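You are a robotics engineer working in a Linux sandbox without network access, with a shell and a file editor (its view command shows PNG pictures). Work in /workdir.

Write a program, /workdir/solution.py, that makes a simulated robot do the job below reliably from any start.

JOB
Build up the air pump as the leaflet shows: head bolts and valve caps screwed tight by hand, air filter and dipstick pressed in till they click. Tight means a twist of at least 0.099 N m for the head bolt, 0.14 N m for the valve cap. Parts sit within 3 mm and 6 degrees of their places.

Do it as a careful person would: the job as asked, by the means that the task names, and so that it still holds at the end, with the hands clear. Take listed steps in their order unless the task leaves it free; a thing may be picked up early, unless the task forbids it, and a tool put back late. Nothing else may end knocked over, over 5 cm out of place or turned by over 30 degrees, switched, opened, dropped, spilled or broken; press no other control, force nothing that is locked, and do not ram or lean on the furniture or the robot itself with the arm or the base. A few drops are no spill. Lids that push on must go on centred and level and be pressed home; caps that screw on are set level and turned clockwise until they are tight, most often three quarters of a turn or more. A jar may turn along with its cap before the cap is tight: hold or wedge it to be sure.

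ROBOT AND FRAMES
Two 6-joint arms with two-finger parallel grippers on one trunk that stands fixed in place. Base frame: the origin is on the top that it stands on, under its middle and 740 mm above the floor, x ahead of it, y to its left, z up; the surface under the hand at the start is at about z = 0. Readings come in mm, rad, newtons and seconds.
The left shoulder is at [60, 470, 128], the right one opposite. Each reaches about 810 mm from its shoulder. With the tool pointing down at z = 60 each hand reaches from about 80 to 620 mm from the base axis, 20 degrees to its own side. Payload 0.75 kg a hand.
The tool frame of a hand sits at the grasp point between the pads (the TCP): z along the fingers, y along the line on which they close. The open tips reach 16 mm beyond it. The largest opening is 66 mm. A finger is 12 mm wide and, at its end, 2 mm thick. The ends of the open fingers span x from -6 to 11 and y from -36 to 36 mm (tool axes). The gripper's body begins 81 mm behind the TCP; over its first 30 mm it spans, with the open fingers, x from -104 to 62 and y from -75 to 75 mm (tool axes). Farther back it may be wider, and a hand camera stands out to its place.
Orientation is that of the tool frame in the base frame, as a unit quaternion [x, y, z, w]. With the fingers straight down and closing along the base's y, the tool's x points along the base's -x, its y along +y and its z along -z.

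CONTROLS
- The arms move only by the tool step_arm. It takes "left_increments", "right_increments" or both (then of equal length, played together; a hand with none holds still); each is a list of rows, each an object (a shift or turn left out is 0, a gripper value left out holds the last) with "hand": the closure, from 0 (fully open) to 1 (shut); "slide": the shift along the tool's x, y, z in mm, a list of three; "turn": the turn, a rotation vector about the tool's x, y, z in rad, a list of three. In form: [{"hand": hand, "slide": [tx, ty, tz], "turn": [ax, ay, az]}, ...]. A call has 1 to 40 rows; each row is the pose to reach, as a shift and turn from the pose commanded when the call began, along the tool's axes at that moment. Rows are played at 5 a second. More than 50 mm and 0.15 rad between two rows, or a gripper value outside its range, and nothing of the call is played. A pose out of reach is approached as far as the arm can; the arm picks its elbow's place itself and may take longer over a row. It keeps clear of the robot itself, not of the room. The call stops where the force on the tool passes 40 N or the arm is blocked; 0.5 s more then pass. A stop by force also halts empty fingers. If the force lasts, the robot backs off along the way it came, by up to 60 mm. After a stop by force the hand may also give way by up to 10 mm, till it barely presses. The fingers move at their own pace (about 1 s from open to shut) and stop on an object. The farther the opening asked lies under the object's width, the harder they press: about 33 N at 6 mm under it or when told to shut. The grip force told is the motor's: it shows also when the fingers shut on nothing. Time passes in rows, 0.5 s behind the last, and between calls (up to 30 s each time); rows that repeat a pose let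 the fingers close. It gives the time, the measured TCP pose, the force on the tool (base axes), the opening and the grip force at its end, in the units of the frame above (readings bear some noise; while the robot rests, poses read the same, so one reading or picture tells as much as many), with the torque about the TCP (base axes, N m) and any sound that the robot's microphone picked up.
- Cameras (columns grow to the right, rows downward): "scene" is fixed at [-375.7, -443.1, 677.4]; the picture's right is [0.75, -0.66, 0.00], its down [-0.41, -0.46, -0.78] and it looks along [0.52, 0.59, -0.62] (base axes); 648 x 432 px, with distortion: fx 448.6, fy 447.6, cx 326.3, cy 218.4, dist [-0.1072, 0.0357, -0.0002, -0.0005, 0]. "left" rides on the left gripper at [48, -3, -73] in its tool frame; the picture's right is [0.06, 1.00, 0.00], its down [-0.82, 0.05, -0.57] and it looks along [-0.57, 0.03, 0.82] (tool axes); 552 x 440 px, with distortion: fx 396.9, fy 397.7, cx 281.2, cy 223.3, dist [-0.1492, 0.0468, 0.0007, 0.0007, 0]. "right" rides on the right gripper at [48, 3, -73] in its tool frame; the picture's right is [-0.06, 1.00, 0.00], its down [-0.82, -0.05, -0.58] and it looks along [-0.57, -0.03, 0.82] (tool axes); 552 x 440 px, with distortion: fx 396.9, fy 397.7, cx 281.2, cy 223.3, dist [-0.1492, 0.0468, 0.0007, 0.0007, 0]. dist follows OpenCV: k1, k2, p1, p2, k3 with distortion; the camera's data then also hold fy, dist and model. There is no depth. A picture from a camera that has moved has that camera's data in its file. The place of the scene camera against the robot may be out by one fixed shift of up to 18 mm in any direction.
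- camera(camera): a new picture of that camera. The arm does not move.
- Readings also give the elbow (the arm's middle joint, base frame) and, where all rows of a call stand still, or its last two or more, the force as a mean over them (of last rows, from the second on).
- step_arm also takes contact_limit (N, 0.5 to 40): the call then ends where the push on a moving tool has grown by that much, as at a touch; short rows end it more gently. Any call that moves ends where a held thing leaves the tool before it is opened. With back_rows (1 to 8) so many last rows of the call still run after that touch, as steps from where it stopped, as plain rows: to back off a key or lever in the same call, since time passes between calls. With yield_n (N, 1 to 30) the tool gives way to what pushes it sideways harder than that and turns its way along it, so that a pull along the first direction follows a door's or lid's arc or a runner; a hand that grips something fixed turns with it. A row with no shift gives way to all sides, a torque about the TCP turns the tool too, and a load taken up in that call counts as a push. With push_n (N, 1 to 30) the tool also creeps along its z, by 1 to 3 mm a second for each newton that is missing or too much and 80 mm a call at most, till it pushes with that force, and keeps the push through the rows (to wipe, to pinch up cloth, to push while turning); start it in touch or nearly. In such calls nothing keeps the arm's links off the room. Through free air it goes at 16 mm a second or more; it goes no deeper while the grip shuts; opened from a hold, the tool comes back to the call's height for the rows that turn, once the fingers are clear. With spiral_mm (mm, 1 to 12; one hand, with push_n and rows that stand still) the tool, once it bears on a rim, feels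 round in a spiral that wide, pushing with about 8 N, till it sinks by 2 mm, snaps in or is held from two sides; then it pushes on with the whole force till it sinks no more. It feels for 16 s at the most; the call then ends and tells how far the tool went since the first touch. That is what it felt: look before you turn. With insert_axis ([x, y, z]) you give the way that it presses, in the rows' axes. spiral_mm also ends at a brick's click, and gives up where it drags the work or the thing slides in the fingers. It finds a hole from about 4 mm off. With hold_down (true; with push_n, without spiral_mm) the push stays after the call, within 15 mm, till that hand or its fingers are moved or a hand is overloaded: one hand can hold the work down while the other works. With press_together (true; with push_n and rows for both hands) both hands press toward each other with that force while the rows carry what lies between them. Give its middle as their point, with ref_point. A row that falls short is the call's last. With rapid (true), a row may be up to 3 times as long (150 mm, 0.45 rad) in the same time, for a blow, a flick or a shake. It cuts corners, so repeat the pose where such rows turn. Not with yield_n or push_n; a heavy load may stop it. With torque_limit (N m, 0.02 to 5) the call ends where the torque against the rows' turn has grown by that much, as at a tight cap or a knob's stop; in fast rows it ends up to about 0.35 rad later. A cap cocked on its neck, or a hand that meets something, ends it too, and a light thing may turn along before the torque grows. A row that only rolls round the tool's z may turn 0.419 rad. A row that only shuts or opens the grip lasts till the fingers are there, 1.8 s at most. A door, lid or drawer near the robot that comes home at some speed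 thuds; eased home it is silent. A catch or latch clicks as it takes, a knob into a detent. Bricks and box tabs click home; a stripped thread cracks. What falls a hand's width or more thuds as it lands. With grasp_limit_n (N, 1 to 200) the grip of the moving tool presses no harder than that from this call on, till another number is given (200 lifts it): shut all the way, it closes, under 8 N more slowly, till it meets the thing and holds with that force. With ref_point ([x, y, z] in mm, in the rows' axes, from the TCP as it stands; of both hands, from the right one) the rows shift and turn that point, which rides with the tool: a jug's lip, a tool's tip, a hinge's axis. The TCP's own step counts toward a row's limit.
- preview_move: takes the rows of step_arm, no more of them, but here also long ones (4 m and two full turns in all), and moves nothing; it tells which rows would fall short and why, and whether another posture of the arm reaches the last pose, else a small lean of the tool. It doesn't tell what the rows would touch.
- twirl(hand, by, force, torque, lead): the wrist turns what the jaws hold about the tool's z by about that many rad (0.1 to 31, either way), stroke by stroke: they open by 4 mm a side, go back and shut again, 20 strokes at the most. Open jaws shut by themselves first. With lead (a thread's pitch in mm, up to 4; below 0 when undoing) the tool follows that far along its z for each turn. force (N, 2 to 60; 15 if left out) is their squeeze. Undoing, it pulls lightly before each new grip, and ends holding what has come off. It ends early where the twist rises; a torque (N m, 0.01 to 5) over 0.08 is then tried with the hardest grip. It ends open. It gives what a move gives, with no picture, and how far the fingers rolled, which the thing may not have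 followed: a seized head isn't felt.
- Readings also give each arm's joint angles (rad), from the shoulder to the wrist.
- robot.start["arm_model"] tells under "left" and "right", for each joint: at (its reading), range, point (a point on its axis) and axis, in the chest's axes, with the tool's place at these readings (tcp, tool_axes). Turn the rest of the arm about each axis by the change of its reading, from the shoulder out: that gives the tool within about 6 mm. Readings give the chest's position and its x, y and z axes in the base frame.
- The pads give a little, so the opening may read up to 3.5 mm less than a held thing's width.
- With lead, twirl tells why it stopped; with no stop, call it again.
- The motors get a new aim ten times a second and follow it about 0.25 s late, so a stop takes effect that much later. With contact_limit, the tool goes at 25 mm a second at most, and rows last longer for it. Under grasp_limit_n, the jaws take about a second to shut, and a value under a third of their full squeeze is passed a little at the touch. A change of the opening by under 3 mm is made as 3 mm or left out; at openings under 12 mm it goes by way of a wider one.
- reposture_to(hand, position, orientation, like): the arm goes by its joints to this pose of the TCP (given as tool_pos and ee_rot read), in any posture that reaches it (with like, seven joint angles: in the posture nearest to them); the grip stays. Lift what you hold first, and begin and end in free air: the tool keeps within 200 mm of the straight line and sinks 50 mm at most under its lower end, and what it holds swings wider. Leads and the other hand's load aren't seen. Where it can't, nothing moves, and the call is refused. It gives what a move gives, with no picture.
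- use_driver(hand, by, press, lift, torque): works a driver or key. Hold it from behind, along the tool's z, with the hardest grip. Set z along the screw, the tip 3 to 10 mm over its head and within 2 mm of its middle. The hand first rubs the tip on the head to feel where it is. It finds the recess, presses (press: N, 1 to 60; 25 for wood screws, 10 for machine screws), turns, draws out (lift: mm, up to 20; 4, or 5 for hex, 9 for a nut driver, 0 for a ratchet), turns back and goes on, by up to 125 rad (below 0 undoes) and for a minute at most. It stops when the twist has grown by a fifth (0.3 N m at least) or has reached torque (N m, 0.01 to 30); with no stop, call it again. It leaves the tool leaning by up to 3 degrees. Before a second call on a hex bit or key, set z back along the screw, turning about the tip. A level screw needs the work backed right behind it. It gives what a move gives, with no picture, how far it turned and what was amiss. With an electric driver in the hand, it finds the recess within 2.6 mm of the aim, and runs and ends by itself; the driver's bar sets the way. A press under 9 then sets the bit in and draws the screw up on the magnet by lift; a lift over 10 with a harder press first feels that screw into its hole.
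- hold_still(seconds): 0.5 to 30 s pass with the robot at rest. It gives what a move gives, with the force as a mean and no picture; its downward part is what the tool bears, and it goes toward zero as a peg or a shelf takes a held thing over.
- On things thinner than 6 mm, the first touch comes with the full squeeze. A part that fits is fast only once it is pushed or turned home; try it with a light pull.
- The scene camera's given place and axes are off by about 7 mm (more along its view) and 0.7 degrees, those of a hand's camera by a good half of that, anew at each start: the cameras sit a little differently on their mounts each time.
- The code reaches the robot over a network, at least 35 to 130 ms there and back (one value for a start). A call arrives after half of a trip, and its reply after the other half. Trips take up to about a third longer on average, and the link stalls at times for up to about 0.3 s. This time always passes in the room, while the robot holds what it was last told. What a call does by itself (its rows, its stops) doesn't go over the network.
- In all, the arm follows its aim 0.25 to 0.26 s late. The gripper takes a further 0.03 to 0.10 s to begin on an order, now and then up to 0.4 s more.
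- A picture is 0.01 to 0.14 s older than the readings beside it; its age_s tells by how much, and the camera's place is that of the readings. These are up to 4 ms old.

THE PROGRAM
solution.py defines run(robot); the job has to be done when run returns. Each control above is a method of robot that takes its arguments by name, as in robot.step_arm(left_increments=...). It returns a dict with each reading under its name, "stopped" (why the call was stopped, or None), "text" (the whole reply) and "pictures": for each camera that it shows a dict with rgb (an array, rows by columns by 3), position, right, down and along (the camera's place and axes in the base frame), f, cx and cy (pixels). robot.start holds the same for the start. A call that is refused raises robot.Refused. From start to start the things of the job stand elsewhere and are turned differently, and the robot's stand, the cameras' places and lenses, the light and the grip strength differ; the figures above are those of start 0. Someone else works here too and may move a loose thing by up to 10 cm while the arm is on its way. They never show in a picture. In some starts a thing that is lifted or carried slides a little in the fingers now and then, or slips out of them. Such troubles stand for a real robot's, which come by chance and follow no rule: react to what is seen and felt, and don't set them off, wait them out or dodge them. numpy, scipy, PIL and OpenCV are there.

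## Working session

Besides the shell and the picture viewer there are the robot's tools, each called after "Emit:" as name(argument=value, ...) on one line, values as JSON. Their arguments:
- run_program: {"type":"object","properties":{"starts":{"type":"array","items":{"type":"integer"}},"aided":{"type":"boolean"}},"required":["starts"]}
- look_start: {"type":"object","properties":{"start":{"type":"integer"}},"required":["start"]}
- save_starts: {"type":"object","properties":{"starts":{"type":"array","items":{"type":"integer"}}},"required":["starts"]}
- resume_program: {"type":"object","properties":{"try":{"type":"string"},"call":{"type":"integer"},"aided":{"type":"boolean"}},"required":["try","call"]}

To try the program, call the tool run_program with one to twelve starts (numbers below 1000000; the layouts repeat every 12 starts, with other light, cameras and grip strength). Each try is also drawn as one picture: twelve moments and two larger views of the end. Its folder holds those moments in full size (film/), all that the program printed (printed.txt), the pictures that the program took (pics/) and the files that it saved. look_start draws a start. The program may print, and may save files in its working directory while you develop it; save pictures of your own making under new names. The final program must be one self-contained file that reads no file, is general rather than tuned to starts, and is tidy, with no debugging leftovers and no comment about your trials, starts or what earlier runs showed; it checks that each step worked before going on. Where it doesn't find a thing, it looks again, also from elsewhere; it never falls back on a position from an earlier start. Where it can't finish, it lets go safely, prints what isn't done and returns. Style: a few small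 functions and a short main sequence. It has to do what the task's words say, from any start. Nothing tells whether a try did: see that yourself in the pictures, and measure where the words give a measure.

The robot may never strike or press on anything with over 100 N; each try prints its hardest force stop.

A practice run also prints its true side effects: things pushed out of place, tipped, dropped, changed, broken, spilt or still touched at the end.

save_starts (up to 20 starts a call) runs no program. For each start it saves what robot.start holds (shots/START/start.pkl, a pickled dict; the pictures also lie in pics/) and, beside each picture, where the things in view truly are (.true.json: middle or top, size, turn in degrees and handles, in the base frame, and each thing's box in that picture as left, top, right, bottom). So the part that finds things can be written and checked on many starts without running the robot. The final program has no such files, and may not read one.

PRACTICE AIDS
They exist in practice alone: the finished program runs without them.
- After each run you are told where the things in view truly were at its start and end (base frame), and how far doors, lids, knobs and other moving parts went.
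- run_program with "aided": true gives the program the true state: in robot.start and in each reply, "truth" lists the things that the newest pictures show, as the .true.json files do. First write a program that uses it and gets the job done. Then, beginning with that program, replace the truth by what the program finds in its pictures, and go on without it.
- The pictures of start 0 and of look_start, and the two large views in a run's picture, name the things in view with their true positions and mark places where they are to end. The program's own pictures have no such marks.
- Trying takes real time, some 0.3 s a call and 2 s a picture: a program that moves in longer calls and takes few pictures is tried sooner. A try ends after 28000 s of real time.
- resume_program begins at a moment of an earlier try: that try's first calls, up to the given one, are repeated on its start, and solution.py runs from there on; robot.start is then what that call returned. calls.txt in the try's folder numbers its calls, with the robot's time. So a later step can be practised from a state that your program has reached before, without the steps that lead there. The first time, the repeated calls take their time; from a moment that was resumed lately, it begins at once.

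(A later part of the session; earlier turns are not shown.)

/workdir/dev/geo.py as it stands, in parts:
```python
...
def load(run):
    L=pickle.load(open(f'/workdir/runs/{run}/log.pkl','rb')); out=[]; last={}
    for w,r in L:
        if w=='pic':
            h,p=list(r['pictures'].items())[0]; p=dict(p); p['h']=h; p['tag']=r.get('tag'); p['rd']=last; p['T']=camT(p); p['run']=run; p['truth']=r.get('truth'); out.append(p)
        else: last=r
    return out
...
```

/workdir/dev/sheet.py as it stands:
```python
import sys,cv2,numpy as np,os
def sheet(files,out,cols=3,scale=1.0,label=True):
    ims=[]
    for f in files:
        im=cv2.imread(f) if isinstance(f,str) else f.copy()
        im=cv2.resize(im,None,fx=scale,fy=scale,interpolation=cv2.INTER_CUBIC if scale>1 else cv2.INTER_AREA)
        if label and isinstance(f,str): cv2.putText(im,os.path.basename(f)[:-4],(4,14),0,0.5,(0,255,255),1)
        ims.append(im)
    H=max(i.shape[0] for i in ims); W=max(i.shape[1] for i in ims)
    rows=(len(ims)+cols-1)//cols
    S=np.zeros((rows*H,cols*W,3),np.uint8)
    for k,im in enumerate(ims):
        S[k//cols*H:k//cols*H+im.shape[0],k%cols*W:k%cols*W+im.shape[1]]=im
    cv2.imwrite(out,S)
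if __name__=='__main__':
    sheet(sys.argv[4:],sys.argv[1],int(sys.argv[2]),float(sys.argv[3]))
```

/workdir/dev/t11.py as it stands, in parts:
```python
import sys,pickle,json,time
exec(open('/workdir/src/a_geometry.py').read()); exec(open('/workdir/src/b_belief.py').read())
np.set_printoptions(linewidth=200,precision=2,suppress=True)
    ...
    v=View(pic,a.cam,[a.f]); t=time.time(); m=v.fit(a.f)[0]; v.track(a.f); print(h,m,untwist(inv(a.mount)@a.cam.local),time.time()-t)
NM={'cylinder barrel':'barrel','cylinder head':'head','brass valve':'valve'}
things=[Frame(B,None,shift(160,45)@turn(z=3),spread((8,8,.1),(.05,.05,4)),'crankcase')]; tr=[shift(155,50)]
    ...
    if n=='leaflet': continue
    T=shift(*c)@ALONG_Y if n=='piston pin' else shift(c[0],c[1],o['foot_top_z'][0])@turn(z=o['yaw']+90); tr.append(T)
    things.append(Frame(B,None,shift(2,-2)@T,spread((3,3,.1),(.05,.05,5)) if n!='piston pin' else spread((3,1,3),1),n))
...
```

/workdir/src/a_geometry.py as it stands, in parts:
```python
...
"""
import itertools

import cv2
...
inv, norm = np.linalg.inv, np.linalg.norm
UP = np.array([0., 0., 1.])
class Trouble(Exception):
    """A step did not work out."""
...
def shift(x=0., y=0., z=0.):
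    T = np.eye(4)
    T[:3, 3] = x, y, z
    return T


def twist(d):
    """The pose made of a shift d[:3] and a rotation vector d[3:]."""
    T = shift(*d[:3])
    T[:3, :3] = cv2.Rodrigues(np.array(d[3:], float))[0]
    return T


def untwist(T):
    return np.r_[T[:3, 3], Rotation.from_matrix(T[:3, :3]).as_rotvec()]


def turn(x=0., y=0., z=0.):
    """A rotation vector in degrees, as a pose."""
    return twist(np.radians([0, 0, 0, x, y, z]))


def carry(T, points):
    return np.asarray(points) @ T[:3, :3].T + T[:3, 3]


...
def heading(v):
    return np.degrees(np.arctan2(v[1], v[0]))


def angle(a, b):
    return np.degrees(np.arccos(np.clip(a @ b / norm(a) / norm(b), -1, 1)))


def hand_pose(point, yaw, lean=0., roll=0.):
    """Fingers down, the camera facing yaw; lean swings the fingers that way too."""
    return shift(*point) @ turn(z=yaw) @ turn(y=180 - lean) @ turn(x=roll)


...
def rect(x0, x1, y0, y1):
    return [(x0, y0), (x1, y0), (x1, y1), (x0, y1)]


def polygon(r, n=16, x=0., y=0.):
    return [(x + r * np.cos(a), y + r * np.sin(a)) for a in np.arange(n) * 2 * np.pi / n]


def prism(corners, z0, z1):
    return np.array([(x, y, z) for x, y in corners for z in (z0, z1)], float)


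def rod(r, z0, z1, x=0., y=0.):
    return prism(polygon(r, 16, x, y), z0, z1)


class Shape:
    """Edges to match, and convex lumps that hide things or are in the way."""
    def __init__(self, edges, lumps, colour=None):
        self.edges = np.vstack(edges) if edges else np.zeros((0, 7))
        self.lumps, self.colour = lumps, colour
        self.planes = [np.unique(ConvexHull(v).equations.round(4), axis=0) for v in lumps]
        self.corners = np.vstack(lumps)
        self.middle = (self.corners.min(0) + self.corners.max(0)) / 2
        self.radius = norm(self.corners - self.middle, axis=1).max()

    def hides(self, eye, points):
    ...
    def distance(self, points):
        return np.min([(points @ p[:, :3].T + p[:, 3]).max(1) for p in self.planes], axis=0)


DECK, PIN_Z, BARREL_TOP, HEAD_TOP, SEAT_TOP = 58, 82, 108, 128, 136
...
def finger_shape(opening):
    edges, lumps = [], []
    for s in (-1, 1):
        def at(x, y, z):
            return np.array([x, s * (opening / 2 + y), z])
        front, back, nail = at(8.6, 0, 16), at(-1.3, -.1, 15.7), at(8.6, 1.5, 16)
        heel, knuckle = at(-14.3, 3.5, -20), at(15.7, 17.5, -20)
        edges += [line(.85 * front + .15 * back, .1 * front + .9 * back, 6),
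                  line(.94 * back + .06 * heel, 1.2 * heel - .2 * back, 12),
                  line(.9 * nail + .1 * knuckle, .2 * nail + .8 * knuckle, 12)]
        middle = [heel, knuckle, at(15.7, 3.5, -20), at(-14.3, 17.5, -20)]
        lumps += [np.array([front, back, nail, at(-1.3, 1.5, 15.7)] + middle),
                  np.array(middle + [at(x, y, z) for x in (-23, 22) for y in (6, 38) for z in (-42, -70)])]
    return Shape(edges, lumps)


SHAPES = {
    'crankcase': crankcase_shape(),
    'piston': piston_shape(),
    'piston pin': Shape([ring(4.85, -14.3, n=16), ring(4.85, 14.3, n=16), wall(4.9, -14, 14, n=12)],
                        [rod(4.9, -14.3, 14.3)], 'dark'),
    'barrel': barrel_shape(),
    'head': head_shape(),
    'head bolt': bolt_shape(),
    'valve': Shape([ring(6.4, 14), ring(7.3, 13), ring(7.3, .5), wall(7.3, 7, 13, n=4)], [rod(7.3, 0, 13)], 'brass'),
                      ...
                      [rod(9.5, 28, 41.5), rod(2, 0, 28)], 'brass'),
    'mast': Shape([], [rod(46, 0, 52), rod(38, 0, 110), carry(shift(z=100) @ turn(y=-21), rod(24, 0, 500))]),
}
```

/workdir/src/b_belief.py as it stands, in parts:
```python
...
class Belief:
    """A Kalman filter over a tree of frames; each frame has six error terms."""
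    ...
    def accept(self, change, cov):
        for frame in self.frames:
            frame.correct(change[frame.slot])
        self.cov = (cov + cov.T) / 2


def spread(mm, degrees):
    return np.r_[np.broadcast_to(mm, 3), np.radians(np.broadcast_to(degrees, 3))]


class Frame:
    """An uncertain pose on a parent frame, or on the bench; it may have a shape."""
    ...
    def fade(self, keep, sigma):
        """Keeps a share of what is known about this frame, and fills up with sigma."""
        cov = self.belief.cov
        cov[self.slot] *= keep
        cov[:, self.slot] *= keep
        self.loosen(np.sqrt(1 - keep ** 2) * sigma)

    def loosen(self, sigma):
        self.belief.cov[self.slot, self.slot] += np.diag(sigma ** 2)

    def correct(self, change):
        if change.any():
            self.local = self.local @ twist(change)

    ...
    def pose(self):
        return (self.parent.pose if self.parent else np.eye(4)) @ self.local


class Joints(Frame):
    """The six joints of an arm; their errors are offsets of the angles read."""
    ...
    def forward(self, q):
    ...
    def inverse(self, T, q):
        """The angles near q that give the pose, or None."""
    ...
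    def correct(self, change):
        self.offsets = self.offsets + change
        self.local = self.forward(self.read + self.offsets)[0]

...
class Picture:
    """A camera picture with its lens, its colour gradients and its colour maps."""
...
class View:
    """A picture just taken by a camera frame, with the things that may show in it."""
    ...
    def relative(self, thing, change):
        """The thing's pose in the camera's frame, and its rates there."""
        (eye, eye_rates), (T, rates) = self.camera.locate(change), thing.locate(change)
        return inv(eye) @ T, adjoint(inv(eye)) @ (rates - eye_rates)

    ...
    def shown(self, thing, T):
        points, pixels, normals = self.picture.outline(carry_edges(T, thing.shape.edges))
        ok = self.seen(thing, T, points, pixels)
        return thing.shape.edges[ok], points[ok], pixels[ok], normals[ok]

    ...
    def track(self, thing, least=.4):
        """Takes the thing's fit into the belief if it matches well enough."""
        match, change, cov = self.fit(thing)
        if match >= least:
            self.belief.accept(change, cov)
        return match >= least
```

View /workdir/v/s.png

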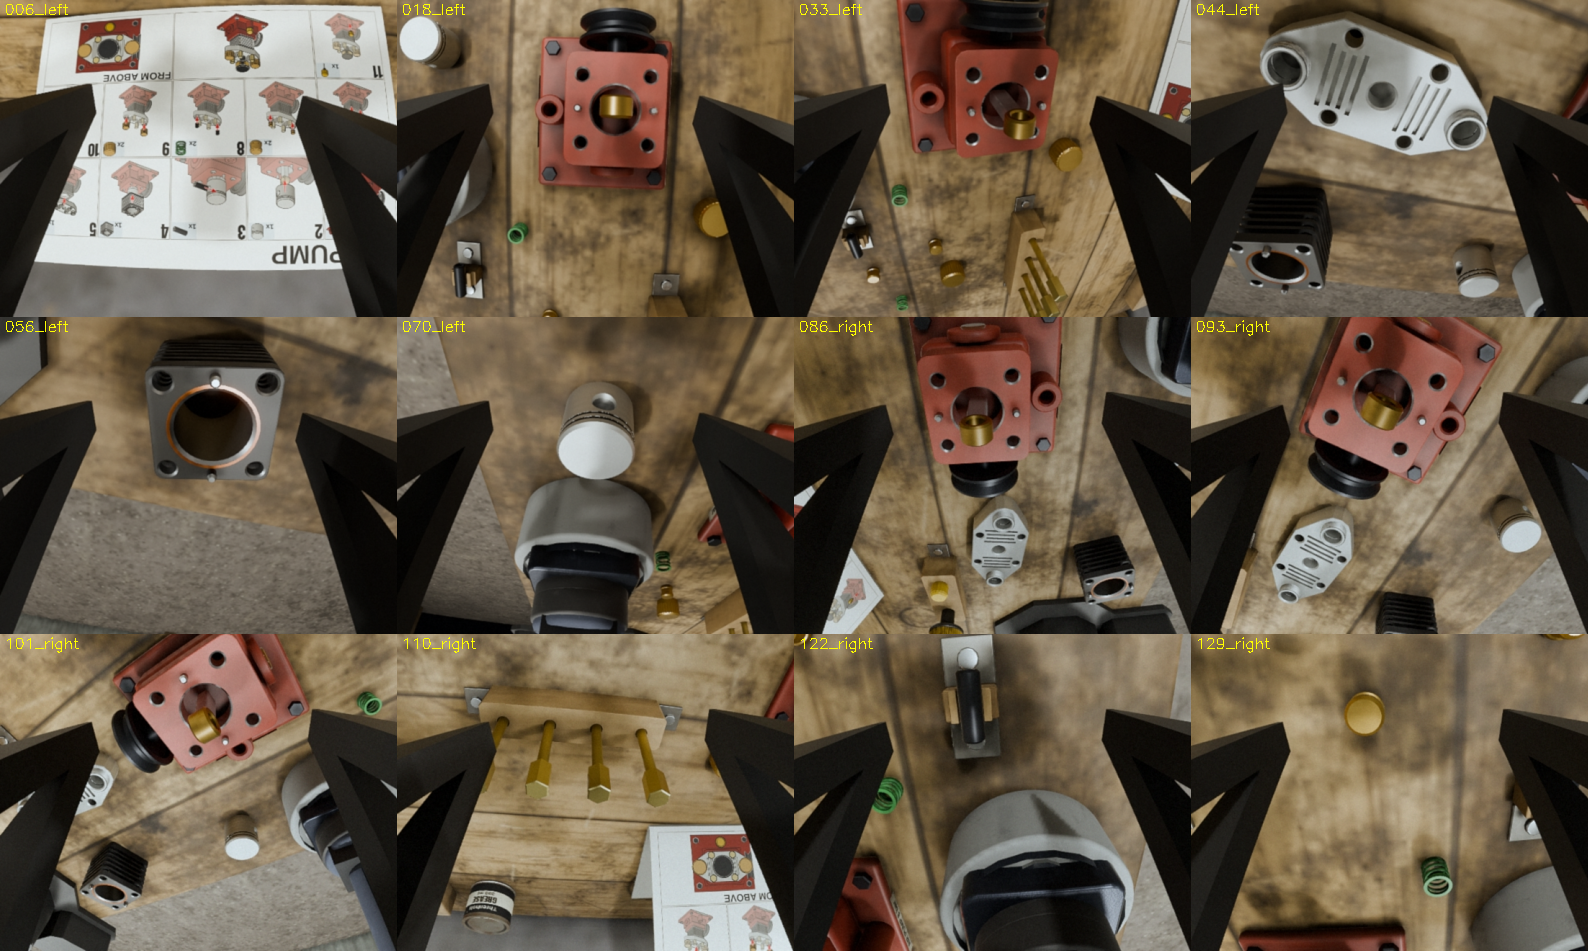

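```bash
cd /workdir; python - <<'E'
import json,glob,pickle,numpy as np
for s in range(12):
    seen={}
    for f in glob.glob(f'shots/{s}/pics/*.true.json'):
        for o in json.load(open(f))['things']:
            seen[(o['name'],tuple(o['centre']))]=o
    print(s,[(k[0],k[1],o['size'],o['yaw'],o['tilt']) for k,o in seen.items() if k[0] in('leaflet',)], [ (k[0][-3:],int(k[1][0]),int(k[1][1])) for k in seen if k[0] in('valve cap','brass valve','valve spring')])
st=pickle.load(open('shots/0/start.pkl','rb'))
print(st.keys()); print(st['arm_model']['left']); print({k:v for k,v in st['pictures']['left'].items() if k!='rgb'})
E
python dev/sheet.py v/s.png 3 0.8 shots/{1,2,4,7,9,11}/pics/000_scene.png
```

```text
0 [] [('lve', 27, -173), ('ing', 75, -56), ('lve', 103, -141), ('ing', 48, -248), ('cap', 244, -33), ('cap', 120, -198)]
1 [] [('lve', 138, -248), ('ing', 145, -107), ('lve', -7, -262), ('ing', -9, -183), ('cap', 98, -99), ('cap', 245, -46)]
2 [] [('lve', -12, -78), ('ing', 16, -180), ('lve', 94, -87), ('ing', -29, -154), ('cap', 164, -50), ('cap', 141, -201)]
3 [] [('lve', -15, -128), ('ing', 25, -186), ('lve', 126, -284), ('ing', 92, -97), ('cap', 246, -27), ('cap', 156, -151)]
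4 [] [('lve', -17, -173), ('ing', -36, -74), ('lve', 127, -260), ('ing', 31, -226), ('cap', 203, -52), ('cap', 147, -129)]
5 [] [('lve', -49, -113), ('ing', 27, -192), ('lve', 104, -244), ('ing', 137, -281), ('cap', 255, -46), ('cap', 152, -86)]
6 [('leaflet', (387.0, 4.0, 133.0), [420.0, 193.0, 265.0], -98.0, 0)] [('lve', 55, -139), ('ing', 69, -100), ('lve', 131, -248), ('ing', -39, -188), ('cap', 112, -103), ('cap', 107, -192)]
7 [] [('lve', 8, -162), ('ing', 32, -210), ('lve', 108, -304), ('ing', -12, -234), ('cap', 154, -67), ('cap', 139, -161)]
8 [] [('lve', -37, -109), ('ing', 88, -169), ('lve', 8, -152), ('ing', 45, -237), ('cap', 123, -127), ('cap', 116, -221)]
9 [] [('lve', 103, -210), ('ing', 83, -144), ('lve', 123, -302), ('ing', 17, -227), ('cap', 168, -50), ('cap', 75, -84)]
10 [('leaflet', (426.0, 76.0, 133.0), [420.0, 193.0, 265.0], -89.0, 0)] [('lve', 62, -54), ('lve', 134, -251), ('ing', 34, -253), ('cap', 91, -112), ('cap', 144, -117)]
11 [] [('lve', -6, -265), ('ing', -51, -257), ('lve', 56, -235), ('ing', 12, -342), ('cap', 119, -204), ('cap', 145, -288)]
dict_keys(['stopped', 'text', 'clock', 'left_tool_pos', 'left_ee_rot', 'left_ft_force', 'left_moment', 'left_opening', 'left_finger_force', 'left_joint angles', 'left_elbow', 'right_tool_pos', 'right_ee_rot', 'right_ft_force', 'right_moment', 'right_opening', 'right_finger_force', 'right_joint angles', 'right_elbow', 'chest position', 'chest axes', 'pictures', 'arm_model'])
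{'at': [0.64699, -0.07069, 0.0, 1.2699, 0.0014, 1.9539, 0.6463], 'range': [[-3.05433, 3.05433], [-1.81514, 1.22173], [0.0, 0.0], [0.03491, 3.10669], [-3.05433, 3.05433], [-1.8326, 2.19911], [-3.05433, 3.05433]], 'point': [[60.0, 470.0, -48.0], [60.0, 470.0, 0.0], [60.0, 470.0, 0.0], [90.5, 447.0, 303.5], [239.2, 334.6, 376.1], [313.5, 278.4, 412.4], [312.5, 279.1, 307.7]], 'axis': [[0.0, 0.0, -1.0], [0.6028, 0.7979, 0.0], [0.0, 0.0, 0.0], [0.6028, 0.7979, 0.0], [-0.7434, 0.5617, -0.363], [0.6032, 0.7976, -0.0013], [0.01, -0.0059, 0.9999]], 'slides': [False, False, False, False, False, False, False], 'tcp': [311.6, 279.6, 212.7], 'tool_axes': [[-1.0, 0.0005, 0.0092], [0.0005, 1.0, 0.0059], [-0.0092, 0.0059, -0.9999]]}
{'position': array([264. , 276.8, 414.4]), 'right': array([-0.0571,  0.9983,  0.0059]), 'down': array([0.8212, 0.0436, 0.569 ]), 'along': array([ 0.5678,  0.0373, -0.8223]), 'f': 396.9, 'cx': 281.2, 'cy': 223.3, 'fy': 397.7, 'dist': array([-0.1492,  0.0468,  0.0007,  0.0007,  0.    ]), 'model': 'radial', 'age_s': 0.02}
```

View /workdir/v/s.png

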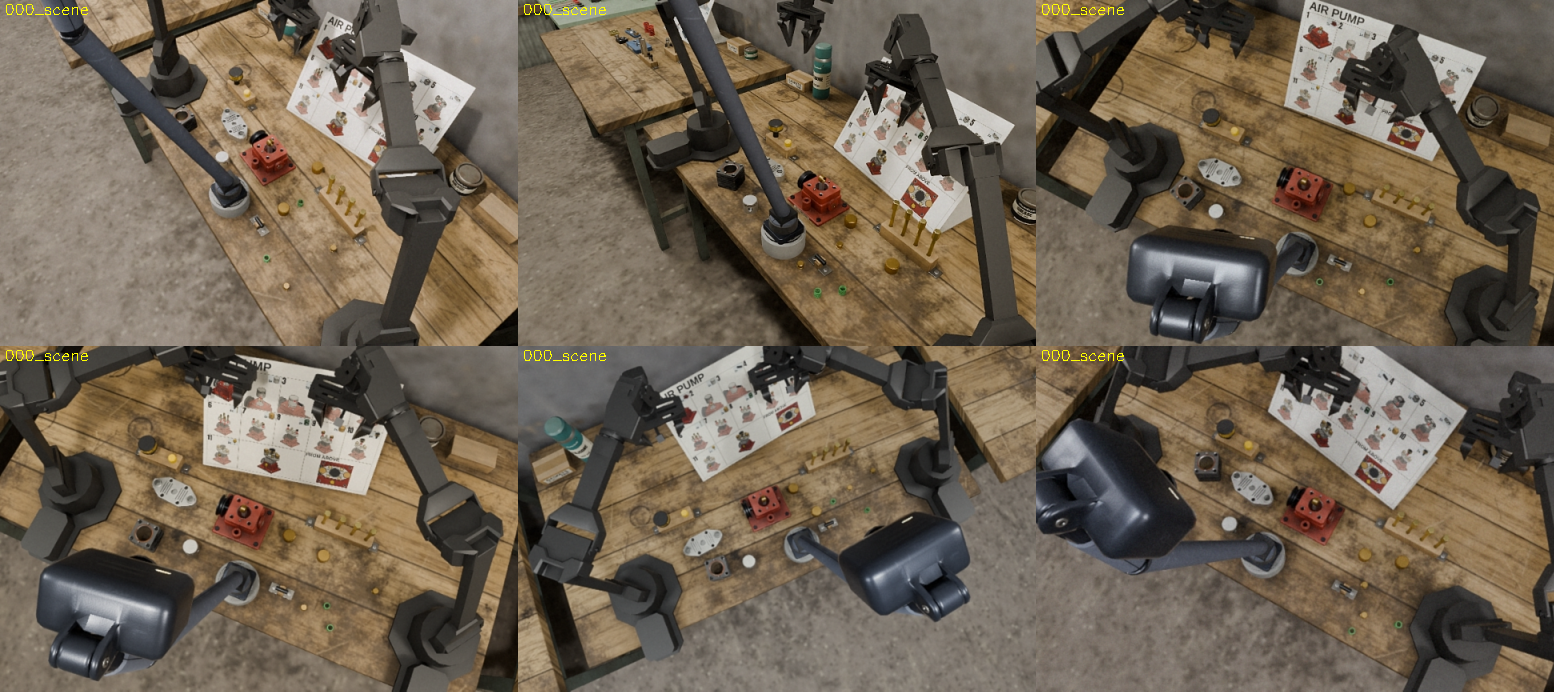

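```bash
cd /workdir; python - <<'E'
import re
s=open('src/a_geometry.py').read()
s=s.replace("import itertools\n","import functools\nimport itertools\n")
s=s.replace('''        self.planes = [np.unique(ConvexHull(v).equations.round(4), axis=0) for v in lumps]
''','''        hulls = [ConvexHull(v) for v in lumps]
        self.planes = [np.unique(hull.equations.round(4), axis=0) for hull in hulls]
        ribs = [hull.points[list(rib)] for hull in hulls
                for rib in {rib for face in hull.simplices for rib in itertools.combinations(sorted(face), 2)}]
        self.cloud = np.unique(np.vstack([np.linspace(a, b, int(norm(b - a) / 7) + 2) for a, b in ribs]).round(1), axis=0)
''')
s=s.replace('''axis=0)


DECK,''','''axis=0)

    def gap(self, other, T, enough):
        """The room between this shape and another one at T, if it is less than enough."""
        if norm(carry(T, other.middle) - self.middle) < self.radius + other.radius + enough:
            for a, points in ((self, carry(T, other.cloud)), (other, carry(inv(T), self.cloud))):
                points = points[((points > a.low - enough) & (points < a.high + enough)).all(1)]
                enough = a.distance(points).min(initial=enough)
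        return enough


DECK,''')
s=s.replace('''        self.corners = np.vstack(lumps)
        self.middle = (self.corners.min(0) + self.corners.max(0)) / 2
        self.radius = norm(self.corners - self.middle, axis=1).max()
''','''        self.low, self.high = self.cloud.min(0), self.cloud.max(0)
        self.middle = (self.low + self.high) / 2
        self.radius = norm(self.cloud - self.middle, axis=1).max()
''')
s=s.replace('''    return Shape(edges, lumps)


SHAPES''','''    return Shape(edges, lumps)


@functools.lru_cache(None)
def gripper_shape(opening):
    body = [prism(rect(-22, 22, -75, 75), -111, -81), prism(rect(20, 62, -10, 10), -100, -70),
            prism(rect(-104, -25, -22, 22), -165, -100), prism(polygon(33, 8), -240, -100)]
    return Shape([], finger_shape(opening).lumps + body)


SHAPES''')
s=s.replace('''rod(24, 0, 500))]),
''','''prism(polygon(25, 8), 0, 400))]),
    'leaflet': Shape([], [np.array([(x, y, z) for x, z in ((0, 0), (96, 270), (200, 0)) for y in (-260, 260)])]),
    'rack': Shape([], [prism(rect(-14, 14, -20, 20), 0, 26)]),
    'cradle': Shape([], [prism(rect(-9, 9, -6, 6), 0, 19)]),
''')
open('src/a_geometry.py','w').write(s)
E
cat > src/c_arm.py <<'E'


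# -------------------------------------------------------------------- arms

def blend(a, b, t):
    """The pose a share t of the way from a to b."""
    T = a @ twist(t * untwist(inv(a) @ b))
    T[:3, 3] = (1 - t) * a[:3, 3] + t * b[:3, 3]
    return T


def facing(T):
    return heading(T[:3, 1]) - 90


class Arm:
    """An arm with its hand camera. It is given true poses, and turns them into the robot's own."""
    WANDER, SAG = spread(.4, .15), shift(z=3)

    def __init__(self, bench, side):
        self.bench, self.side, self.held = bench, side, None
        start, belief = bench.robot.start, bench.belief
        picture = Picture(start['pictures'][side])
        self.base = Frame(belief, sigma=spread((4, 4, 1.5), (.15, .15, 0)))
        self.joints = Joints(belief, self.base, start['arm_model'][side], start[side + '_tool_pos'])
        self.tool = Frame(belief, self.joints, sigma=self.WANDER)
        self.mount = inv(self.joints.end) @ picture.read_pose
        self.camera = Frame(belief, self.tool, self.mount, spread((3.5, 3.5, 7), .45))
        self.fingers, self.grip = Frame(belief, self.tool), Frame(belief, self.tool)
        self.note(start)
        self.aim, self.widest = self.read, self.opening
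        self.view(picture).track(self.fingers)

    def note(self, reply):
        T = shift(*reply[self.side + '_tool_pos'])
        T[:3, :3] = Rotation.from_quat(reply[self.side + '_ee_rot']).as_matrix()
        self.opening = reply[self.side + '_opening']
        self.follow(T, np.array(reply[self.side + '_joint angles'])[Joints.USED])

    def follow(self, read, near):
        q = self.joints.inverse(read, near)
        q = near if q is None else q
        keep = np.exp(-norm(q - self.joints.read) / .5)
        self.read, self.joints.read = read, q
        self.joints.correct(0)
        self.tool.local = twist(keep * untwist(self.tool.local))
        self.tool.fade(keep, self.WANDER)

    def view(self, picture):
        self.fingers.shape = finger_shape(self.opening)
        return View(picture, self.camera, self.bench.things + [self.fingers])

    def look(self):
        picture = Picture(self.bench.robot.camera(camera=self.side)['pictures'][self.side])
        self.follow(picture.read_pose @ inv(self.mount), self.joints.read)
        return self.view(picture)

    def viewpoint(self, point, yaw, lean, distance):
        """The tool pose from which the point shows just clear of the fingertips."""
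        T = hand_pose((0, 0, 0), yaw, lean)
        return shift(*(point - carry(T @ self.mount, distance * np.array([0, -.2, .98])))) @ T

    def rows(self, aims, opening=None):
        hand = {} if opening is None else {'hand': float(np.clip(1 - opening / self.widest, 0, 1))}
        steps = [untwist(inv(self.aim) @ T) for T in aims]
        return {self.side + '_increments': [dict(slide=d[:3].tolist(), turn=d[3:].tolist(), **hand) for d in steps]}

    def play(self, aims, opening=None, **options):
        reply = self.bench.robot.step_arm(**self.rows(aims, opening), **options)
        self.note(reply)
        self.aim = self.read if reply['stopped'] else aims[-1]
        return reply

    def open(self, opening, force=200):
        self.play([self.aim] * 2, opening, grasp_limit_n=force)

    def nudge(self, move, about=np.zeros(3), pace=1., **options):
        """Shifts the aim by move[:3] and turns it by move[3:] about a point, both in base axes."""
        pivot, move = shift(*(about + self.aim[:3, 3] - self.tool.pose[:3, 3])), np.pad(move, (0, 6 - len(move)))
        count = int(min(max(norm(move[:3]) / pace, norm(move[3:]) / .05), 39)) + 1
        return self.play([pivot @ twist(move * (k + 1) / count) @ inv(pivot) @ self.aim for k in range(count)], **options)

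    def swing(self, T):
        """The hand's yaw, counted so that the wrist can turn from any such yaw to any other."""
        ahead = heading(T[:3, 3] - self.joints.points[0])
        return ahead + (facing(T) - ahead + 180) % 360 - 180

    def between(self, a, b):
        """Poses that lead gently from a to b."""
        yaws = self.swing(a), self.swing(b)
        flat = [shift(*T[:3, 3]) @ turn(z=-yaw) @ shift(*-T[:3, 3]) @ T for T, yaw in zip((a, b), yaws)]
        spin = abs(yaws[1] - yaws[0]) + np.degrees(norm(untwist(inv(flat[0]) @ flat[1])[3:]))
        count = int(max(norm(b[:3, 3] - a[:3, 3]) / 22, spin / 4.5)) + 2
        poses = []
        for t in (1 - np.cos(np.linspace(0, np.pi, count + 1)[1:])) / 2:
            T = blend(*flat, t)
            T[:3, :3] = turn(z=yaws[0] + t * (yaws[1] - yaws[0]))[:3, :3] @ T[:3, :3]
            poses.append(T)
        return poses

    def angles(self, T):
        """The joint readings that put the tool truly at T, or None if it is out of reach."""
        joints = self.joints
        waist = heading(joints.end[:3, 3] - joints.points[0]) - heading(T[:3, 3] - joints.points[0])
        waist = joints.rest[0] + np.radians((waist + 180) % 360 - 180)
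        roll = np.radians(self.swing(T) - heading(T[:3, 3] - joints.points[0]))
        q = joints.inverse(inv(self.base.pose) @ T, np.array([waist, .3, 1.2, 0, 1.6, roll]))
        if q is not None and (np.abs(q - joints.offsets - joints.limits.mean(1)) < np.ptp(joints.limits, axis=1) / 2 - .08).all():
            return q - joints.offsets
        return None

    def aims(self, poses):
        """What to command for these true poses, or None if one is out of reach."""
        angles = [self.angles(T) for T in poses]
        if any(q is None for q in angles):
            return None
        return [self.SAG @ self.joints.forward(q)[0] for q in angles]

    def room(self, T, opening, without=(), enough=15.):
        """How much room the hand and its load have at T."""
        room = self.bench.room(gripper_shape(round(opening)), T, (self.held, *without), enough)
        if self.held:
            room = self.bench.room(self.held.shape, T @ inv(self.tool.pose) @ self.held.pose, (self.held, *without), room)
        return room

    def route(self, goal, opening):
        """The poses of a way to the goal that keeps clear: straight if it can, else over the top."""
        start, opening = self.tool.pose, max(opening, self.opening)
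        needed = min(self.room(start, opening), self.room(goal, opening)) - 2
        beyond = self.bench.pump.pose[:2, 3] * (1, 0) if self.bench.pump else (150, 0)
        best = None
        for height, detour in itertools.chain([(0, 0)], itertools.product((110, 160, 210, 260, 300), (0, .5))):
            stops = [start] + [shift(z=max(height - T[2, 3], 0)) @ T for T in (start, goal)] + [goal]
            if detour:
                middle = self.between(*stops[1:3])
                middle = middle[len(middle) // 2]
                stops.insert(2, shift(detour * (beyond[0] - middle[0, 3])) @ middle)
            poses = [T for a, b in zip(stops, stops[1:]) if a is start and b is goal or not np.allclose(a, b)
                     for T in self.between(a, b)] or [goal]
            room = min(self.room(T, opening) for T in poses[1::2] + [goal])
            if (best is None or room > best[0]) and self.aims(poses):
                best = room, poses
                if room >= needed:
                    break
        if best is None or best[0] < min(needed, 2):
            raise Trouble(f'the {self.side} hand finds no clear way')
        return best[1]

    def travel(self, goal, opening=None):
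        aims = self.aims(self.route(goal, opening or 0))
        for first in range(0, len(aims), 22):
            if self.play(aims[first:first + 22], opening)['stopped']:
                raise Trouble(f'the {self.side} hand was stopped on its way')

    def reaches(self, T):
        """Whether the robot would go to T from above."""
        over = shift(z=max(190 - T[2, 3], 0)) @ T
        aims = self.aims(self.between(self.tool.pose, over)[::-6][::-1] + [T])
        return bool(aims) and 'every row' in self.bench.robot.preview_move(**self.rows(aims))['text']

    def feed(self, frame, goal, axis=-UP, step=3., push=5.):
        """Steers a frame on the tool along the axis to its goal; gives how far short it was held up."""
        free = 7.
        for _ in range(80):
            now = frame.pose
            miss = goal[:3, 3] - now[:3, 3]
            ahead = miss @ axis
            if ahead < .3 or (self.aim - self.read)[:3, 3] @ axis > free + push:
                break
            stride = min(step, ahead + .2)
            move = np.r_[.6 * (miss - ahead * axis) + stride * axis, .5 * untwist(goal @ inv(now))[3:]]
            if self.nudge(move, now[:3, 3], pace=step / 3)['stopped']:
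                break
            if (frame.pose - now)[:3, 3] @ axis > .6 * stride:
                free = (self.aim - self.read)[:3, 3] @ axis
        return (goal - frame.pose)[:3, 3] @ axis


class Bench:
    """All that is known of the robot and of the things on the bench."""

    def __init__(self, robot):
        self.robot, self.belief, self.things, self.pump = robot, Belief(), [], None
        self.add('mast', np.eye(4))
        self.left, self.right = Arm(self, 'left'), Arm(self, 'right')

    def add(self, name, pose, sigma=np.zeros(6), parent=None):
        self.things.append(Frame(self.belief, parent, pose, sigma, name))
        return self.things[-1]

    def room(self, shape, T, without, enough):
        back = inv(T)
        for thing in self.things:
            if thing not in without:
                enough = shape.gap(thing.shape, back @ thing.pose, enough)
        return enough
E
python - <<'E'
import pickle,time
exec(open('/workdir/src/a_geometry.py').read()); exec(open('/workdir/src/b_belief.py').read()); exec(open('/workdir/src/c_arm.py').read())
np.set_printoptions(linewidth=200,precision=2,suppress=True)
class R: start=pickle.load(open('/workdir/shots/0/start.pkl','rb'))
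t=time.time(); b=Bench(R); print(time.time()-t, {k:len(v.cloud) for k,v in SHAPES.items()}, len(gripper_shape(66).cloud))
b.pump=b.add('crankcase',shift(155,50)); b.add('leaflet',shift(275,50))
for a in (b.left,b.right):
    print(a.joints.read, a.angles(a.tool.pose), facing(a.tool.pose))
    for yaw in range(-180,181,45):
        for lean in (-30,0,40):
            q=a.angles(hand_pose((155,50,120),yaw,lean)); print(yaw,lean,q,end=' | ')
        print()
t=time.time(); r=b.left.route(hand_pose((0,104,55),-135),66); print(len(r),time.time()-t, np.array([T[:3,3] for T in r])[::4])
E
```

```text
0.5941872596740723 {'crankcase': 1294, 'piston': 278, 'piston pin': 174, 'barrel': 158, 'head': 685, 'head bolt': 478, 'valve': 92, 'valve spring': 120, 'valve cap': 196, 'air filter': 500, 'dipstick': 264, 'mast': 2364, 'leaflet': 694, 'rack': 90, 'cradle': 46} 1380
[ 0.65 -0.07  1.27  0.    1.95  0.65] [ 0.65 -0.07  1.27  0.    1.95  0.65] -0.0013750890723542852
-180 -30 [ 1.58  0.28  1.66 -0.55  1.26 -1.37] | -180 0 [ 1.35  0.28  1.55 -0.    1.3  -1.79] | -180 40 [ 1.08  0.48  1.41  0.6   1.62 -2.15] | 
-135 -30 [ 1.52  0.51  1.29 -0.38  1.7  -0.82] | -135 0 [ 1.35  0.28  1.55 -0.    1.3  -1.01] | -135 40 [ 1.06  0.18  1.87  0.8   1.04 -1.71] | 
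-90 -30 [ 1.39  0.66  1.03 -0.1   1.97 -0.2 ] | -90 0 [ 1.35  0.28  1.55 -0.    1.3  -0.22] | -90 40 [ 1.26 -0.03  2.15  0.54  0.4  -0.75] | 
-45 -30 [1.25 0.61 1.11 0.24 1.89 0.48] | -45 0 [1.35 0.28 1.55 0.   1.3  0.56] | -45 40 [ 1.56  0.04  2.07 -0.81  0.67  1.33] | 
0 -30 [1.14 0.42 1.45 0.47 1.53 1.05] | 0 0 [1.35 0.28 1.56 0.   1.3  1.35] | 0 40 [ 1.65  0.31  1.69 -0.73  1.3   1.91] | 
45 -30 [1.13 0.18 1.8  0.58 1.05 1.65] | 45 0 [1.35 0.28 1.56 0.   1.3  2.13] | 45 40 [ 1.56  0.6   1.2  -0.49  1.84  2.34] | 
90 -30 [1.28 0.02 2.01 0.25 0.62 2.68] | 90 0 [1.35 0.28 1.56 0.   1.3  2.92] | 90 40 None | 
135 -30 [ 1.5   0.07  1.95 -0.49  0.77 -2.13] | 135 0 [ 1.35  0.28  1.56 -0.    1.3  -2.58] | 135 40 [ 1.22  0.74  0.96  0.32  2.07 -2.64] | 
180 -30 [ 1.58  0.28  1.66 -0.55  1.26 -1.37] | 180 0 [ 1.35  0.28  1.55 -0.    1.3  -1.79] | 180 40 [ 1.08  0.48  1.41  0.6   1.62 -2.15] | 
[1.1  0.71 0.43 0.   2.02 1.1 ] [1.1  0.71 0.43 0.   2.02 1.1 ] 0.23377553553768848
-180 -30 None | -180 0 None | -180 40 None | 
-135 -30 None | -135 0 None | -135 40 None | 
-90 -30 None | -90 0 None | -90 40 None | 
-45 -30 None | -45 0 None | -45 40 None | 
0 -30 [1.21 0.79 0.79 0.5  1.74 1.25] | 0 0 [1.39 0.65 0.96 0.   1.53 1.39] | 0 40 [ 1.63  0.64  1.13 -0.7   1.46  1.75] | 
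45 -30 None | 45 0 [1.39 0.65 0.96 0.   1.53 0.6 ] | 45 40 [ 1.56  0.33  1.65 -0.71  0.76  1.2 ] | 
90 -30 None | 90 0 [ 1.39  0.65  0.96 -0.    1.53 -0.18] | 90 40 [ 1.33  0.25  1.77  0.35  0.46 -0.5 ] | 
135 -30 None | 135 0 [ 1.39  0.65  0.96 -0.    1.53 -0.97] | 135 40 [ 1.16  0.45  1.46  0.75  1.07 -1.51] | 
180 -30 None | 180 0 None | 180 40 None | Traceback (most recent call last):
  File "<stdin>", line 13, in <module>
  File "<string>", line 146, in route
Trouble: the left hand finds no clear way
```

```bash
cd /workdir; python - <<'E'
s=open('src/c_arm.py').read()
a=s.index("    def swing(self, T):"); b=s.index("    def between(")
s=s[:a]+'''    def swing(self, T):
        """Where the arm points for T, and how far from there the hand is turned."""
        ahead = heading(T[:3, 3] * (1, 1, 0) - self.joints.points[0])
        return np.array([ahead, (facing(T) - ahead + 180) % 360 - 180])

'''+s[b:]
s=s.replace("yaws = self.swing(a), self.swing(b)","yaws = self.swing(a).sum(), self.swing(b).sum()")
a=s.index("        joints = self.joints\n        waist"); b=s.index("    def aims(")
s=s[:a]+'''        joints = self.joints
        waist, roll = joints.rest[::5] + joints.axes[::5, 2] * np.radians(self.swing(T) - self.swing(joints.end))
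        q = joints.inverse(inv(self.base.pose) @ T, np.array([waist, .3, 1.2, 0, 1.6, roll]))
        if q is None or (np.abs(q - joints.offsets - joints.limits.mean(1)) > np.ptp(joints.limits, axis=1) / 2 - .08).any():
            return None
        return q - joints.offsets

'''+s[b:]
open('src/c_arm.py','w').write(s)
E
python - <<'E'
import pickle,time
exec(open('/workdir/src/a_geometry.py').read()); exec(open('/workdir/src/b_belief.py').read()); exec(open('/workdir/src/c_arm.py').read())
np.set_printoptions(linewidth=200,precision=2,suppress=True)
class R: start=pickle.load(open('/workdir/shots/0/start.pkl','rb'))
b=Bench(R)
b.pump=b.add('crankcase',shift(155,50)); b.add('leaflet',shift(275,50))
a=b.right
print([[a.angles(hand_pose((155,50,120),yaw,lean)) is not None for lean in (-30,0,40)] for yaw in range(-180,181,45)])
a=b.left
t=time.time()
for yaw in range(-255,91,15):
    print(yaw,[round(a.room(hand_pose((0,104,32),yaw,l),50)) for l in (-15,0,15,30)], a.angles(hand_pose((0,104,32),yaw)) is not None)
print(time.time()-t)
t=time.time(); r=b.left.route(hand_pose((0,104,95),-150),66); print(len(r),time.time()-t, np.array([T[:3,3] for T in r])[::4])
E
```

```text
[[True, True, True], [True, True, False], [True, True, False], [True, True, False], [True, True, True], [False, True, True], [False, True, True], [False, True, True], [True, True, True]]
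-255 [15, 4, -12, -20] True
-240 [15, 10, 5, -14] True
-225 [15, 13, -7, -19] True
-210 [9, 2, -8, -19] True
-195 [4, 0, -5, -7] True
-180 [0, 3, 0, 2] True
-165 [-5, 0, 3, 7] True
-150 [-8, 2, 9, 15] True
-135 [-5, 0, 11, 15] True
-120 [-18, -20, 4, 15] True
-105 [-21, -22, 6, 15] True
-90 [-22, -23, 4, 15] True
-75 [-13, -7, 7, 15] True
-60 [-3, 13, 15, 15] True
-45 [-7, 12, 15, 15] True
-30 [-8, 2, 9, 15] True
-15 [-5, 0, 3, 7] True
0 [0, 3, 0, 2] True
15 [4, 0, -5, -7] True
30 [9, 2, -8, -19] True
45 [15, 13, -5, -19] True
60 [15, 10, 2, -27] True
75 [15, 4, -12, -26] False
90 [15, 4, -14, -31] False
0.15784192085266113
42 0.43114304542541504 [[310.97 279.25 340.64]
 [296.17 270.91 334.42]
 [263.47 252.48 320.68]
 [217.03 226.31 301.17]
 [162.79 195.74 278.39]
 [107.66 164.67 255.22]
 [ 58.66 137.06 234.64]
 [ 22.05 116.43 219.26]
 [  2.5  105.41 211.05]
 [  0.   104.   188.35]
 [  0.   104.   100.69]]
```

```bash
cd /workdir; cat > src/e_handle.py <<'E'


# ---------------------------------------------------------------- handling

def choose(arm, choices, opening, without=()):
    """Of the choices (cost, tool poses, ...), the cheapest one with room that the arm reaches."""
    rooms = [min(arm.room(T, opening, without) for T in choice[1]) for choice in choices]
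    for room, choice in sorted(zip(rooms, choices), key=lambda pair: pair[1][0] - pair[0])[:20]:
        if room > 0 and all(arm.reaches(T) for T in choice[1]):
            return choice
    raise Trouble(f'the {arm.side} hand has no room')


def effort(arm, T):
    """A small cost for a turned wrist and a leaning hand."""
    return abs(arm.swing(T)[1]) / 40 + angle(T[:3, 2], -UP) / 8


def track_pump(arm, view=None):
    view = view or arm.look()
    for thing in [arm.bench.pump] + [t for t in arm.bench.things if t.parent is arm.bench.pump]:
        view.track(thing)
    return view


def take(arm, part, grips, width, goals=(), force=200, spare=8):
    """Picks up a part by one of the grips (cost, tool pose on the part) and lifts it a little."""
    opening = min(width + 2 * spare, arm.widest)
    choices = [(cost + effort(arm, part.pose @ G) + effort(arm, goal @ G), [part.pose @ G, goal @ G], G, goal)
               for cost, G in grips for goal in goals or [part.pose]]
    _, _, G, goal = choose(arm, choices, opening, [part])
    for height in (75, 30):
        arm.travel(shift(z=height) @ part.pose @ G, arm.widest)
        if not arm.look().track(part):
            raise Trouble(f'the {part.name} is not where it was')
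    arm.open(opening)
    arm.feed(arm.tool, part.pose @ G)
    arm.look().track(part)
    arm.open(0, force)
    if abs(arm.opening + 1.5 - width) > 4:
        raise Trouble(f'the fingers missed the {part.name}')
    hold = inv(arm.tool.pose) @ part.pose
    arm.grip.put(arm.tool, shift(y=-carry(hold, part.shape.middle)[1]), spread((1, .4, .7), (1, 2, 2)))
    part.put(arm.grip, hold, np.zeros(6))
    arm.held = part
    return goal


def check_hold(arm):
    """Looks how the part lies in the fingers."""
    view = arm.look()
    arm.grip.loosen(spread((.5, .05, .5), (.1, 1, .1)))
    if not view.track(arm.held):
        raise Trouble(f'the {arm.held.name} is not in the fingers')
    return view


def bring(arm, goal, height):
    """Carries the held part to a height over its goal and looks at both."""
    arm.travel(shift(z=height) @ goal @ inv(arm.held.pose) @ arm.tool.pose)
    track_pump(arm, check_hold(arm))


def let_go(arm, spare=6, sigma=spread(1, 2), rise=50):
    part, pump = arm.held, arm.bench.pump
    part.put(pump, inv(pump.pose) @ part.pose, sigma)
    arm.held = None
    arm.open(arm.opening + 2 * spare)
    arm.nudge(rise * UP, pace=8)
E
cat > src/f_job.py <<'E'


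# ----------------------------------------------------------------- the job

def park(arm):
    sign = 1 if arm.side == 'left' else -1
    arm.travel(hand_pose((230, 400 * sign, 260), -30 * sign), arm.widest)


def calibrate(arm):
    """Looks at the crankcase from several sides, which shows the errors of the arm."""
    pump = arm.bench.pump
    ahead = arm.swing(pump.pose)[0]
    for yaw, lean, distance in ((0, -20, 230), (-60, -10, 180), (-100, 10, 170), (0, 15, 160), (60, -10, 180), (100, 10, 170), (0, -15, 150)):
        T = arm.viewpoint(carry(pump.pose, (0, 0, DECK)), ahead + yaw, lean, distance)
        if arm.room(T, arm.widest) > 12 and arm.reaches(T):
            arm.travel(T, arm.widest)
            arm.look().track(pump)


def upright_grips(height, yaws=range(0, 360, 15), leans=(0, 15, -15, 30)):
    return [(0, hand_pose((0, 0, height), yaw, lean) @ shift(-3.5)) for yaw in yaws for lean in leans]


def fit_piston(bench):
    arm, piston = bench.left, bench.find('piston')
    goals = [bench.pump.pose @ shift(z=PIN_Z - 16.6) @ turn(z=a) for a in (0, 180)]
    grips = [(6 * abs(G[1, 1]) ** 2, G) for _, G in upright_grips(34)]
    goal = take(arm, piston, grips, 36, goals)
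    arm.nudge(30 * UP, pace=5)
    check_hold(arm)
    bring(arm, goal, 70)
    bring(arm, goal, 40)
    short = arm.feed(piston, shift(z=-3) @ goal)
    log('short', short)
    track_pump(arm, check_hold(arm))
    let_go(arm)
    track_pump(arm)
E
cat > dev/hooks.py <<'E'


# ===================================================================== DEV
import pickle, time, os, io, traceback
np.set_printoptions(linewidth=200, precision=2, suppress=True, floatmode='fixed')
NAMES = {'cylinder barrel': 'barrel', 'cylinder head': 'head', 'brass valve': 'valve'}
LOGF = open('log.txt', 'w')
def log(*a):
    print(f'[{DEV.n}]', *a, file=LOGF, flush=True)
class DevRobot:
    def __init__(s, robot, n=0):
        s.robot, s.n, s.start, s.truth, s.bench, s.lastpic, s.newtruth = robot, n, robot.start, [], None, 0, []
        s.Refused = robot.Refused
        s.eat(robot.start)
    def eat(s, rep):
        s.newtruth = rep.get('truth') or []
        if isinstance(s.newtruth, dict): s.newtruth = s.newtruth.get('things', [])
        s.truth += s.newtruth
    def __getattr__(s, name):
        f = getattr(s.robot, name)
        def call(**kw):
            s.n += 1
            rep = f(**kw)
            s.eat(rep)
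            if name == 'camera': s.lastpic = s.n; s.lastcam = kw['camera']
            elif name == 'preview_move':
                if 'every row' not in rep['text']: log('preview', rep['text'][:200])
            elif name != 'step_arm' or rep['stopped'] or 'short' in rep['text'] or 'push_n' in kw or 'sound' in rep['text'].lower() or 'hear' in rep['text'].lower():
                log('TEXT', name, {k: v for k, v in kw.items() if 'incr' not in k}, rep['text'][:700 if OPT.get('fulltext') else 330].replace('\n', ' | '), [k for k in rep if 'left' not in k and 'right' not in k and 'chest' not in k])
            s.rep = rep
            return rep
        return call
def dev_pose(T):
    return f'{T[:3,3]} r{np.degrees(untwist(T)[3:])}'
_play = Arm.play
def play(s, aims, opening=None, **o):
    rep = _play(s, aims, opening, **o)
    f = s.held or s.tool
    T = f.pose if not s.bench.pump else inv(s.bench.pump.pose) @ f.pose
    log(s.side[0], len(aims), f.name or 'tcp', T[:3, 3], 'z', T[:2, 2] * 57.3, f'yaw {facing(T):.1f}', 'lag', (s.aim - s.read)[:3, 3], 'F', np.array(rep[s.side + '_ft_force']), 'w', s.opening, rep[s.side + '_finger_force'])
    return rep
Arm.play = play
_track = View.track
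def track(v, thing, least=.4):
    before = inv(v.camera.pose) @ thing.pose
    match, change, cov = v.fit(thing)
    if match >= least: v.belief.accept(change, cov)
    after = inv(v.camera.pose) @ thing.pose
    if match > 0:
        pump = DEV.bench.pump if DEV.bench else None
        ref = thing.parent.parent.pose if thing.parent is not None and thing.parent.parent is not None and thing.name else pump.pose if pump and thing is not pump else np.eye(4)
        log('  track', thing.name, f'{match:.2f}', 'moved', v.camera.pose[:3, :3] @ (after - before)[:3, 3], 'at', dev_pose(inv(ref) @ thing.pose))
        if not hasattr(v, 'im'): v.im = cv2.resize(v.picture.rgb[..., ::-1], None, fx=2, fy=2, interpolation=cv2.INTER_CUBIC)
        T = after if match >= least else v.relative(thing, change)[0]
        for p in v.shown(thing, T)[2]: cv2.circle(v.im, tuple(int(round(c)) for c in (p * 2 + .5) * 4), 5, (255, 255, 0) if match >= least else (255, 0, 255), -1, cv2.LINE_AA, 2)
        os.makedirs('ov', exist_ok=True); cv2.imwrite(f'ov/{DEV.lastpic:04d}.jpg', v.im)
    return match >= least
View.track = track
def truth_things(bench):
    seen = {}
    for o in DEV.truth:
        n = NAMES.get(o['name'], o['name']); c = o['centre']
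        if n not in SHAPES or n in ('leaflet', 'crankcase'): continue
        if any(t.name == n and norm(t.pose[:2, 3] - c[:2]) < 12 for t in bench.things): continue
        T = shift(*c) @ ALONG_Y if n == 'piston pin' else shift(c[0], c[1], o['foot_top_z'][0]) @ turn(z=o['yaw'] + 90 if n in ('piston', 'barrel', 'head', 'head bolt') else 0)
        bench.add(n, T, spread((3, 1, 3), (1, 1, 0)) if n == 'piston pin' else spread((3, 3, .1 if T[2, 3] < 1 else 1), (.05, .05, 5 if n in ('piston', 'barrel', 'head', 'head bolt') else 0)))
        if n in ('head bolt', 'air filter', 'dipstick'): bench.add('rack', shift(*c[:2]))
        if n == 'piston pin': bench.add('cradle', shift(*c[:2]))
def dev_setup(bench):
    pin = [o for o in DEV.truth if o['name'] == 'head bolt']
    y = 50 if not pin or max(o['centre'][1] for o in pin) > -200 else -50
    bench.pump = bench.add('crankcase', shift(157, y - 2), spread((5, 5, .1), (.05, .05, 2)))
    bench.add('leaflet', shift(275, y))
    for arm in (bench.right, bench.left): park(arm)
    for arm, sign in ((bench.right, -1), (bench.left, 1)):
        truth_things(bench)
        calibrate(arm)
        if OPT.get('survey'):
            for x, yy in ((190, 110), (20, 110), (20, 260), (190, 260)):
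                arm.travel(arm.viewpoint(np.array([x, yy * sign, 0]), -90 * sign, -20, 300)); arm.look()
        truth_things(bench)
        if arm is bench.right: park(arm)
    for a in (bench.left, bench.right): log(a.side, np.degrees(a.joints.offsets), a.base.local[:3, 3], untwist(inv(a.mount) @ a.camera.local)[:3])
def find(bench, name):
    return [t for t in bench.things if t.name == name and t.parent is None][0]
if not hasattr(Bench, 'find'): Bench.find = find
class Pk(pickle.Pickler):
    def persistent_id(s, o):
        if o is DEV: return ('dev',)
        if isinstance(o, type) and globals().get(o.__name__) is o and o.__module__ == Bench.__module__: return ('cls', o.__name__)
        if isinstance(o, Shape): return ('shape', next((k for k, v in SHAPES.items() if v is o), None))
    def reducer_override(s, o):
        if type(o).__module__ == Bench.__module__ and not isinstance(o, type): return (object.__new__, (type(o),), o.__dict__)
        return NotImplemented
class Upk(pickle.Unpickler):
    def persistent_load(s, p):
        return DEV if p[0] == 'dev' else globals()[p[1]] if p[0] == 'cls' else SHAPES.get(p[1])
def checkpoint(bench, name):
    Pk(open(f'state_{DEV.n}_{name}.pkl', 'wb')).dump((bench, DEV.truth))
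    log('=== checkpoint', name, f'{time.time() - DEV.t0:.0f}s cpu {time.process_time():.0f}')
    print('checkpoint', name, DEV.n)
def run(robot):
    global DEV
    DEV = DevRobot(robot, OPT.get('call', 0)); DEV.t0 = time.time()
    try:
        if 'state' in OPT:
            bench, DEV.truth = Upk(open(OPT['state'], 'rb')).load()
        else:
            bench = Bench(DEV)
        DEV.bench = bench
        for step in OPT['steps']:
            log('=== step', step)
            eval(step + ('(bench)' if '(' not in step else ''))
            checkpoint(bench, step.split('(')[0])
    except Exception:
        log(traceback.format_exc()); print(traceback.format_exc()[-600:])
E
cat > dev/build.py <<'E'
import sys,glob,re
# usage: build.py step1 step2 ... [key=value]   (from=<try>:<call>)
src=''.join(open(f).read() for f in sorted(glob.glob('/workdir/src/*.py')))
opt={'steps':[a for a in sys.argv[1:] if '=' not in a.split('(')[0]]}
for a in sys.argv[1:]:
    if '=' in a.split('(')[0]:
        k,v=a.split('=',1)
        if k=='from':
            t,c=v.split(':'); opt['state']=glob.glob(f'/workdir/runs/{t}/state_{c}_*.pkl')[0]; opt['call']=int(c)
        else: opt[k]=v
if opt['steps']:
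    src+=f'\nOPT = {opt!r}\n'+open('/workdir/dev/hooks.py').read()+open('/workdir/dev/extra.py').read()
compile(src,'solution.py','exec')
open('/workdir/solution.py','w').write(src); print(opt,len(src.splitlines()))
E
touch dev/extra.py; python dev/build.py dev_setup fit_piston survey=1
```

```text
{'steps': ['dev_setup', 'fit_piston'], 'survey': '1'} 948
```

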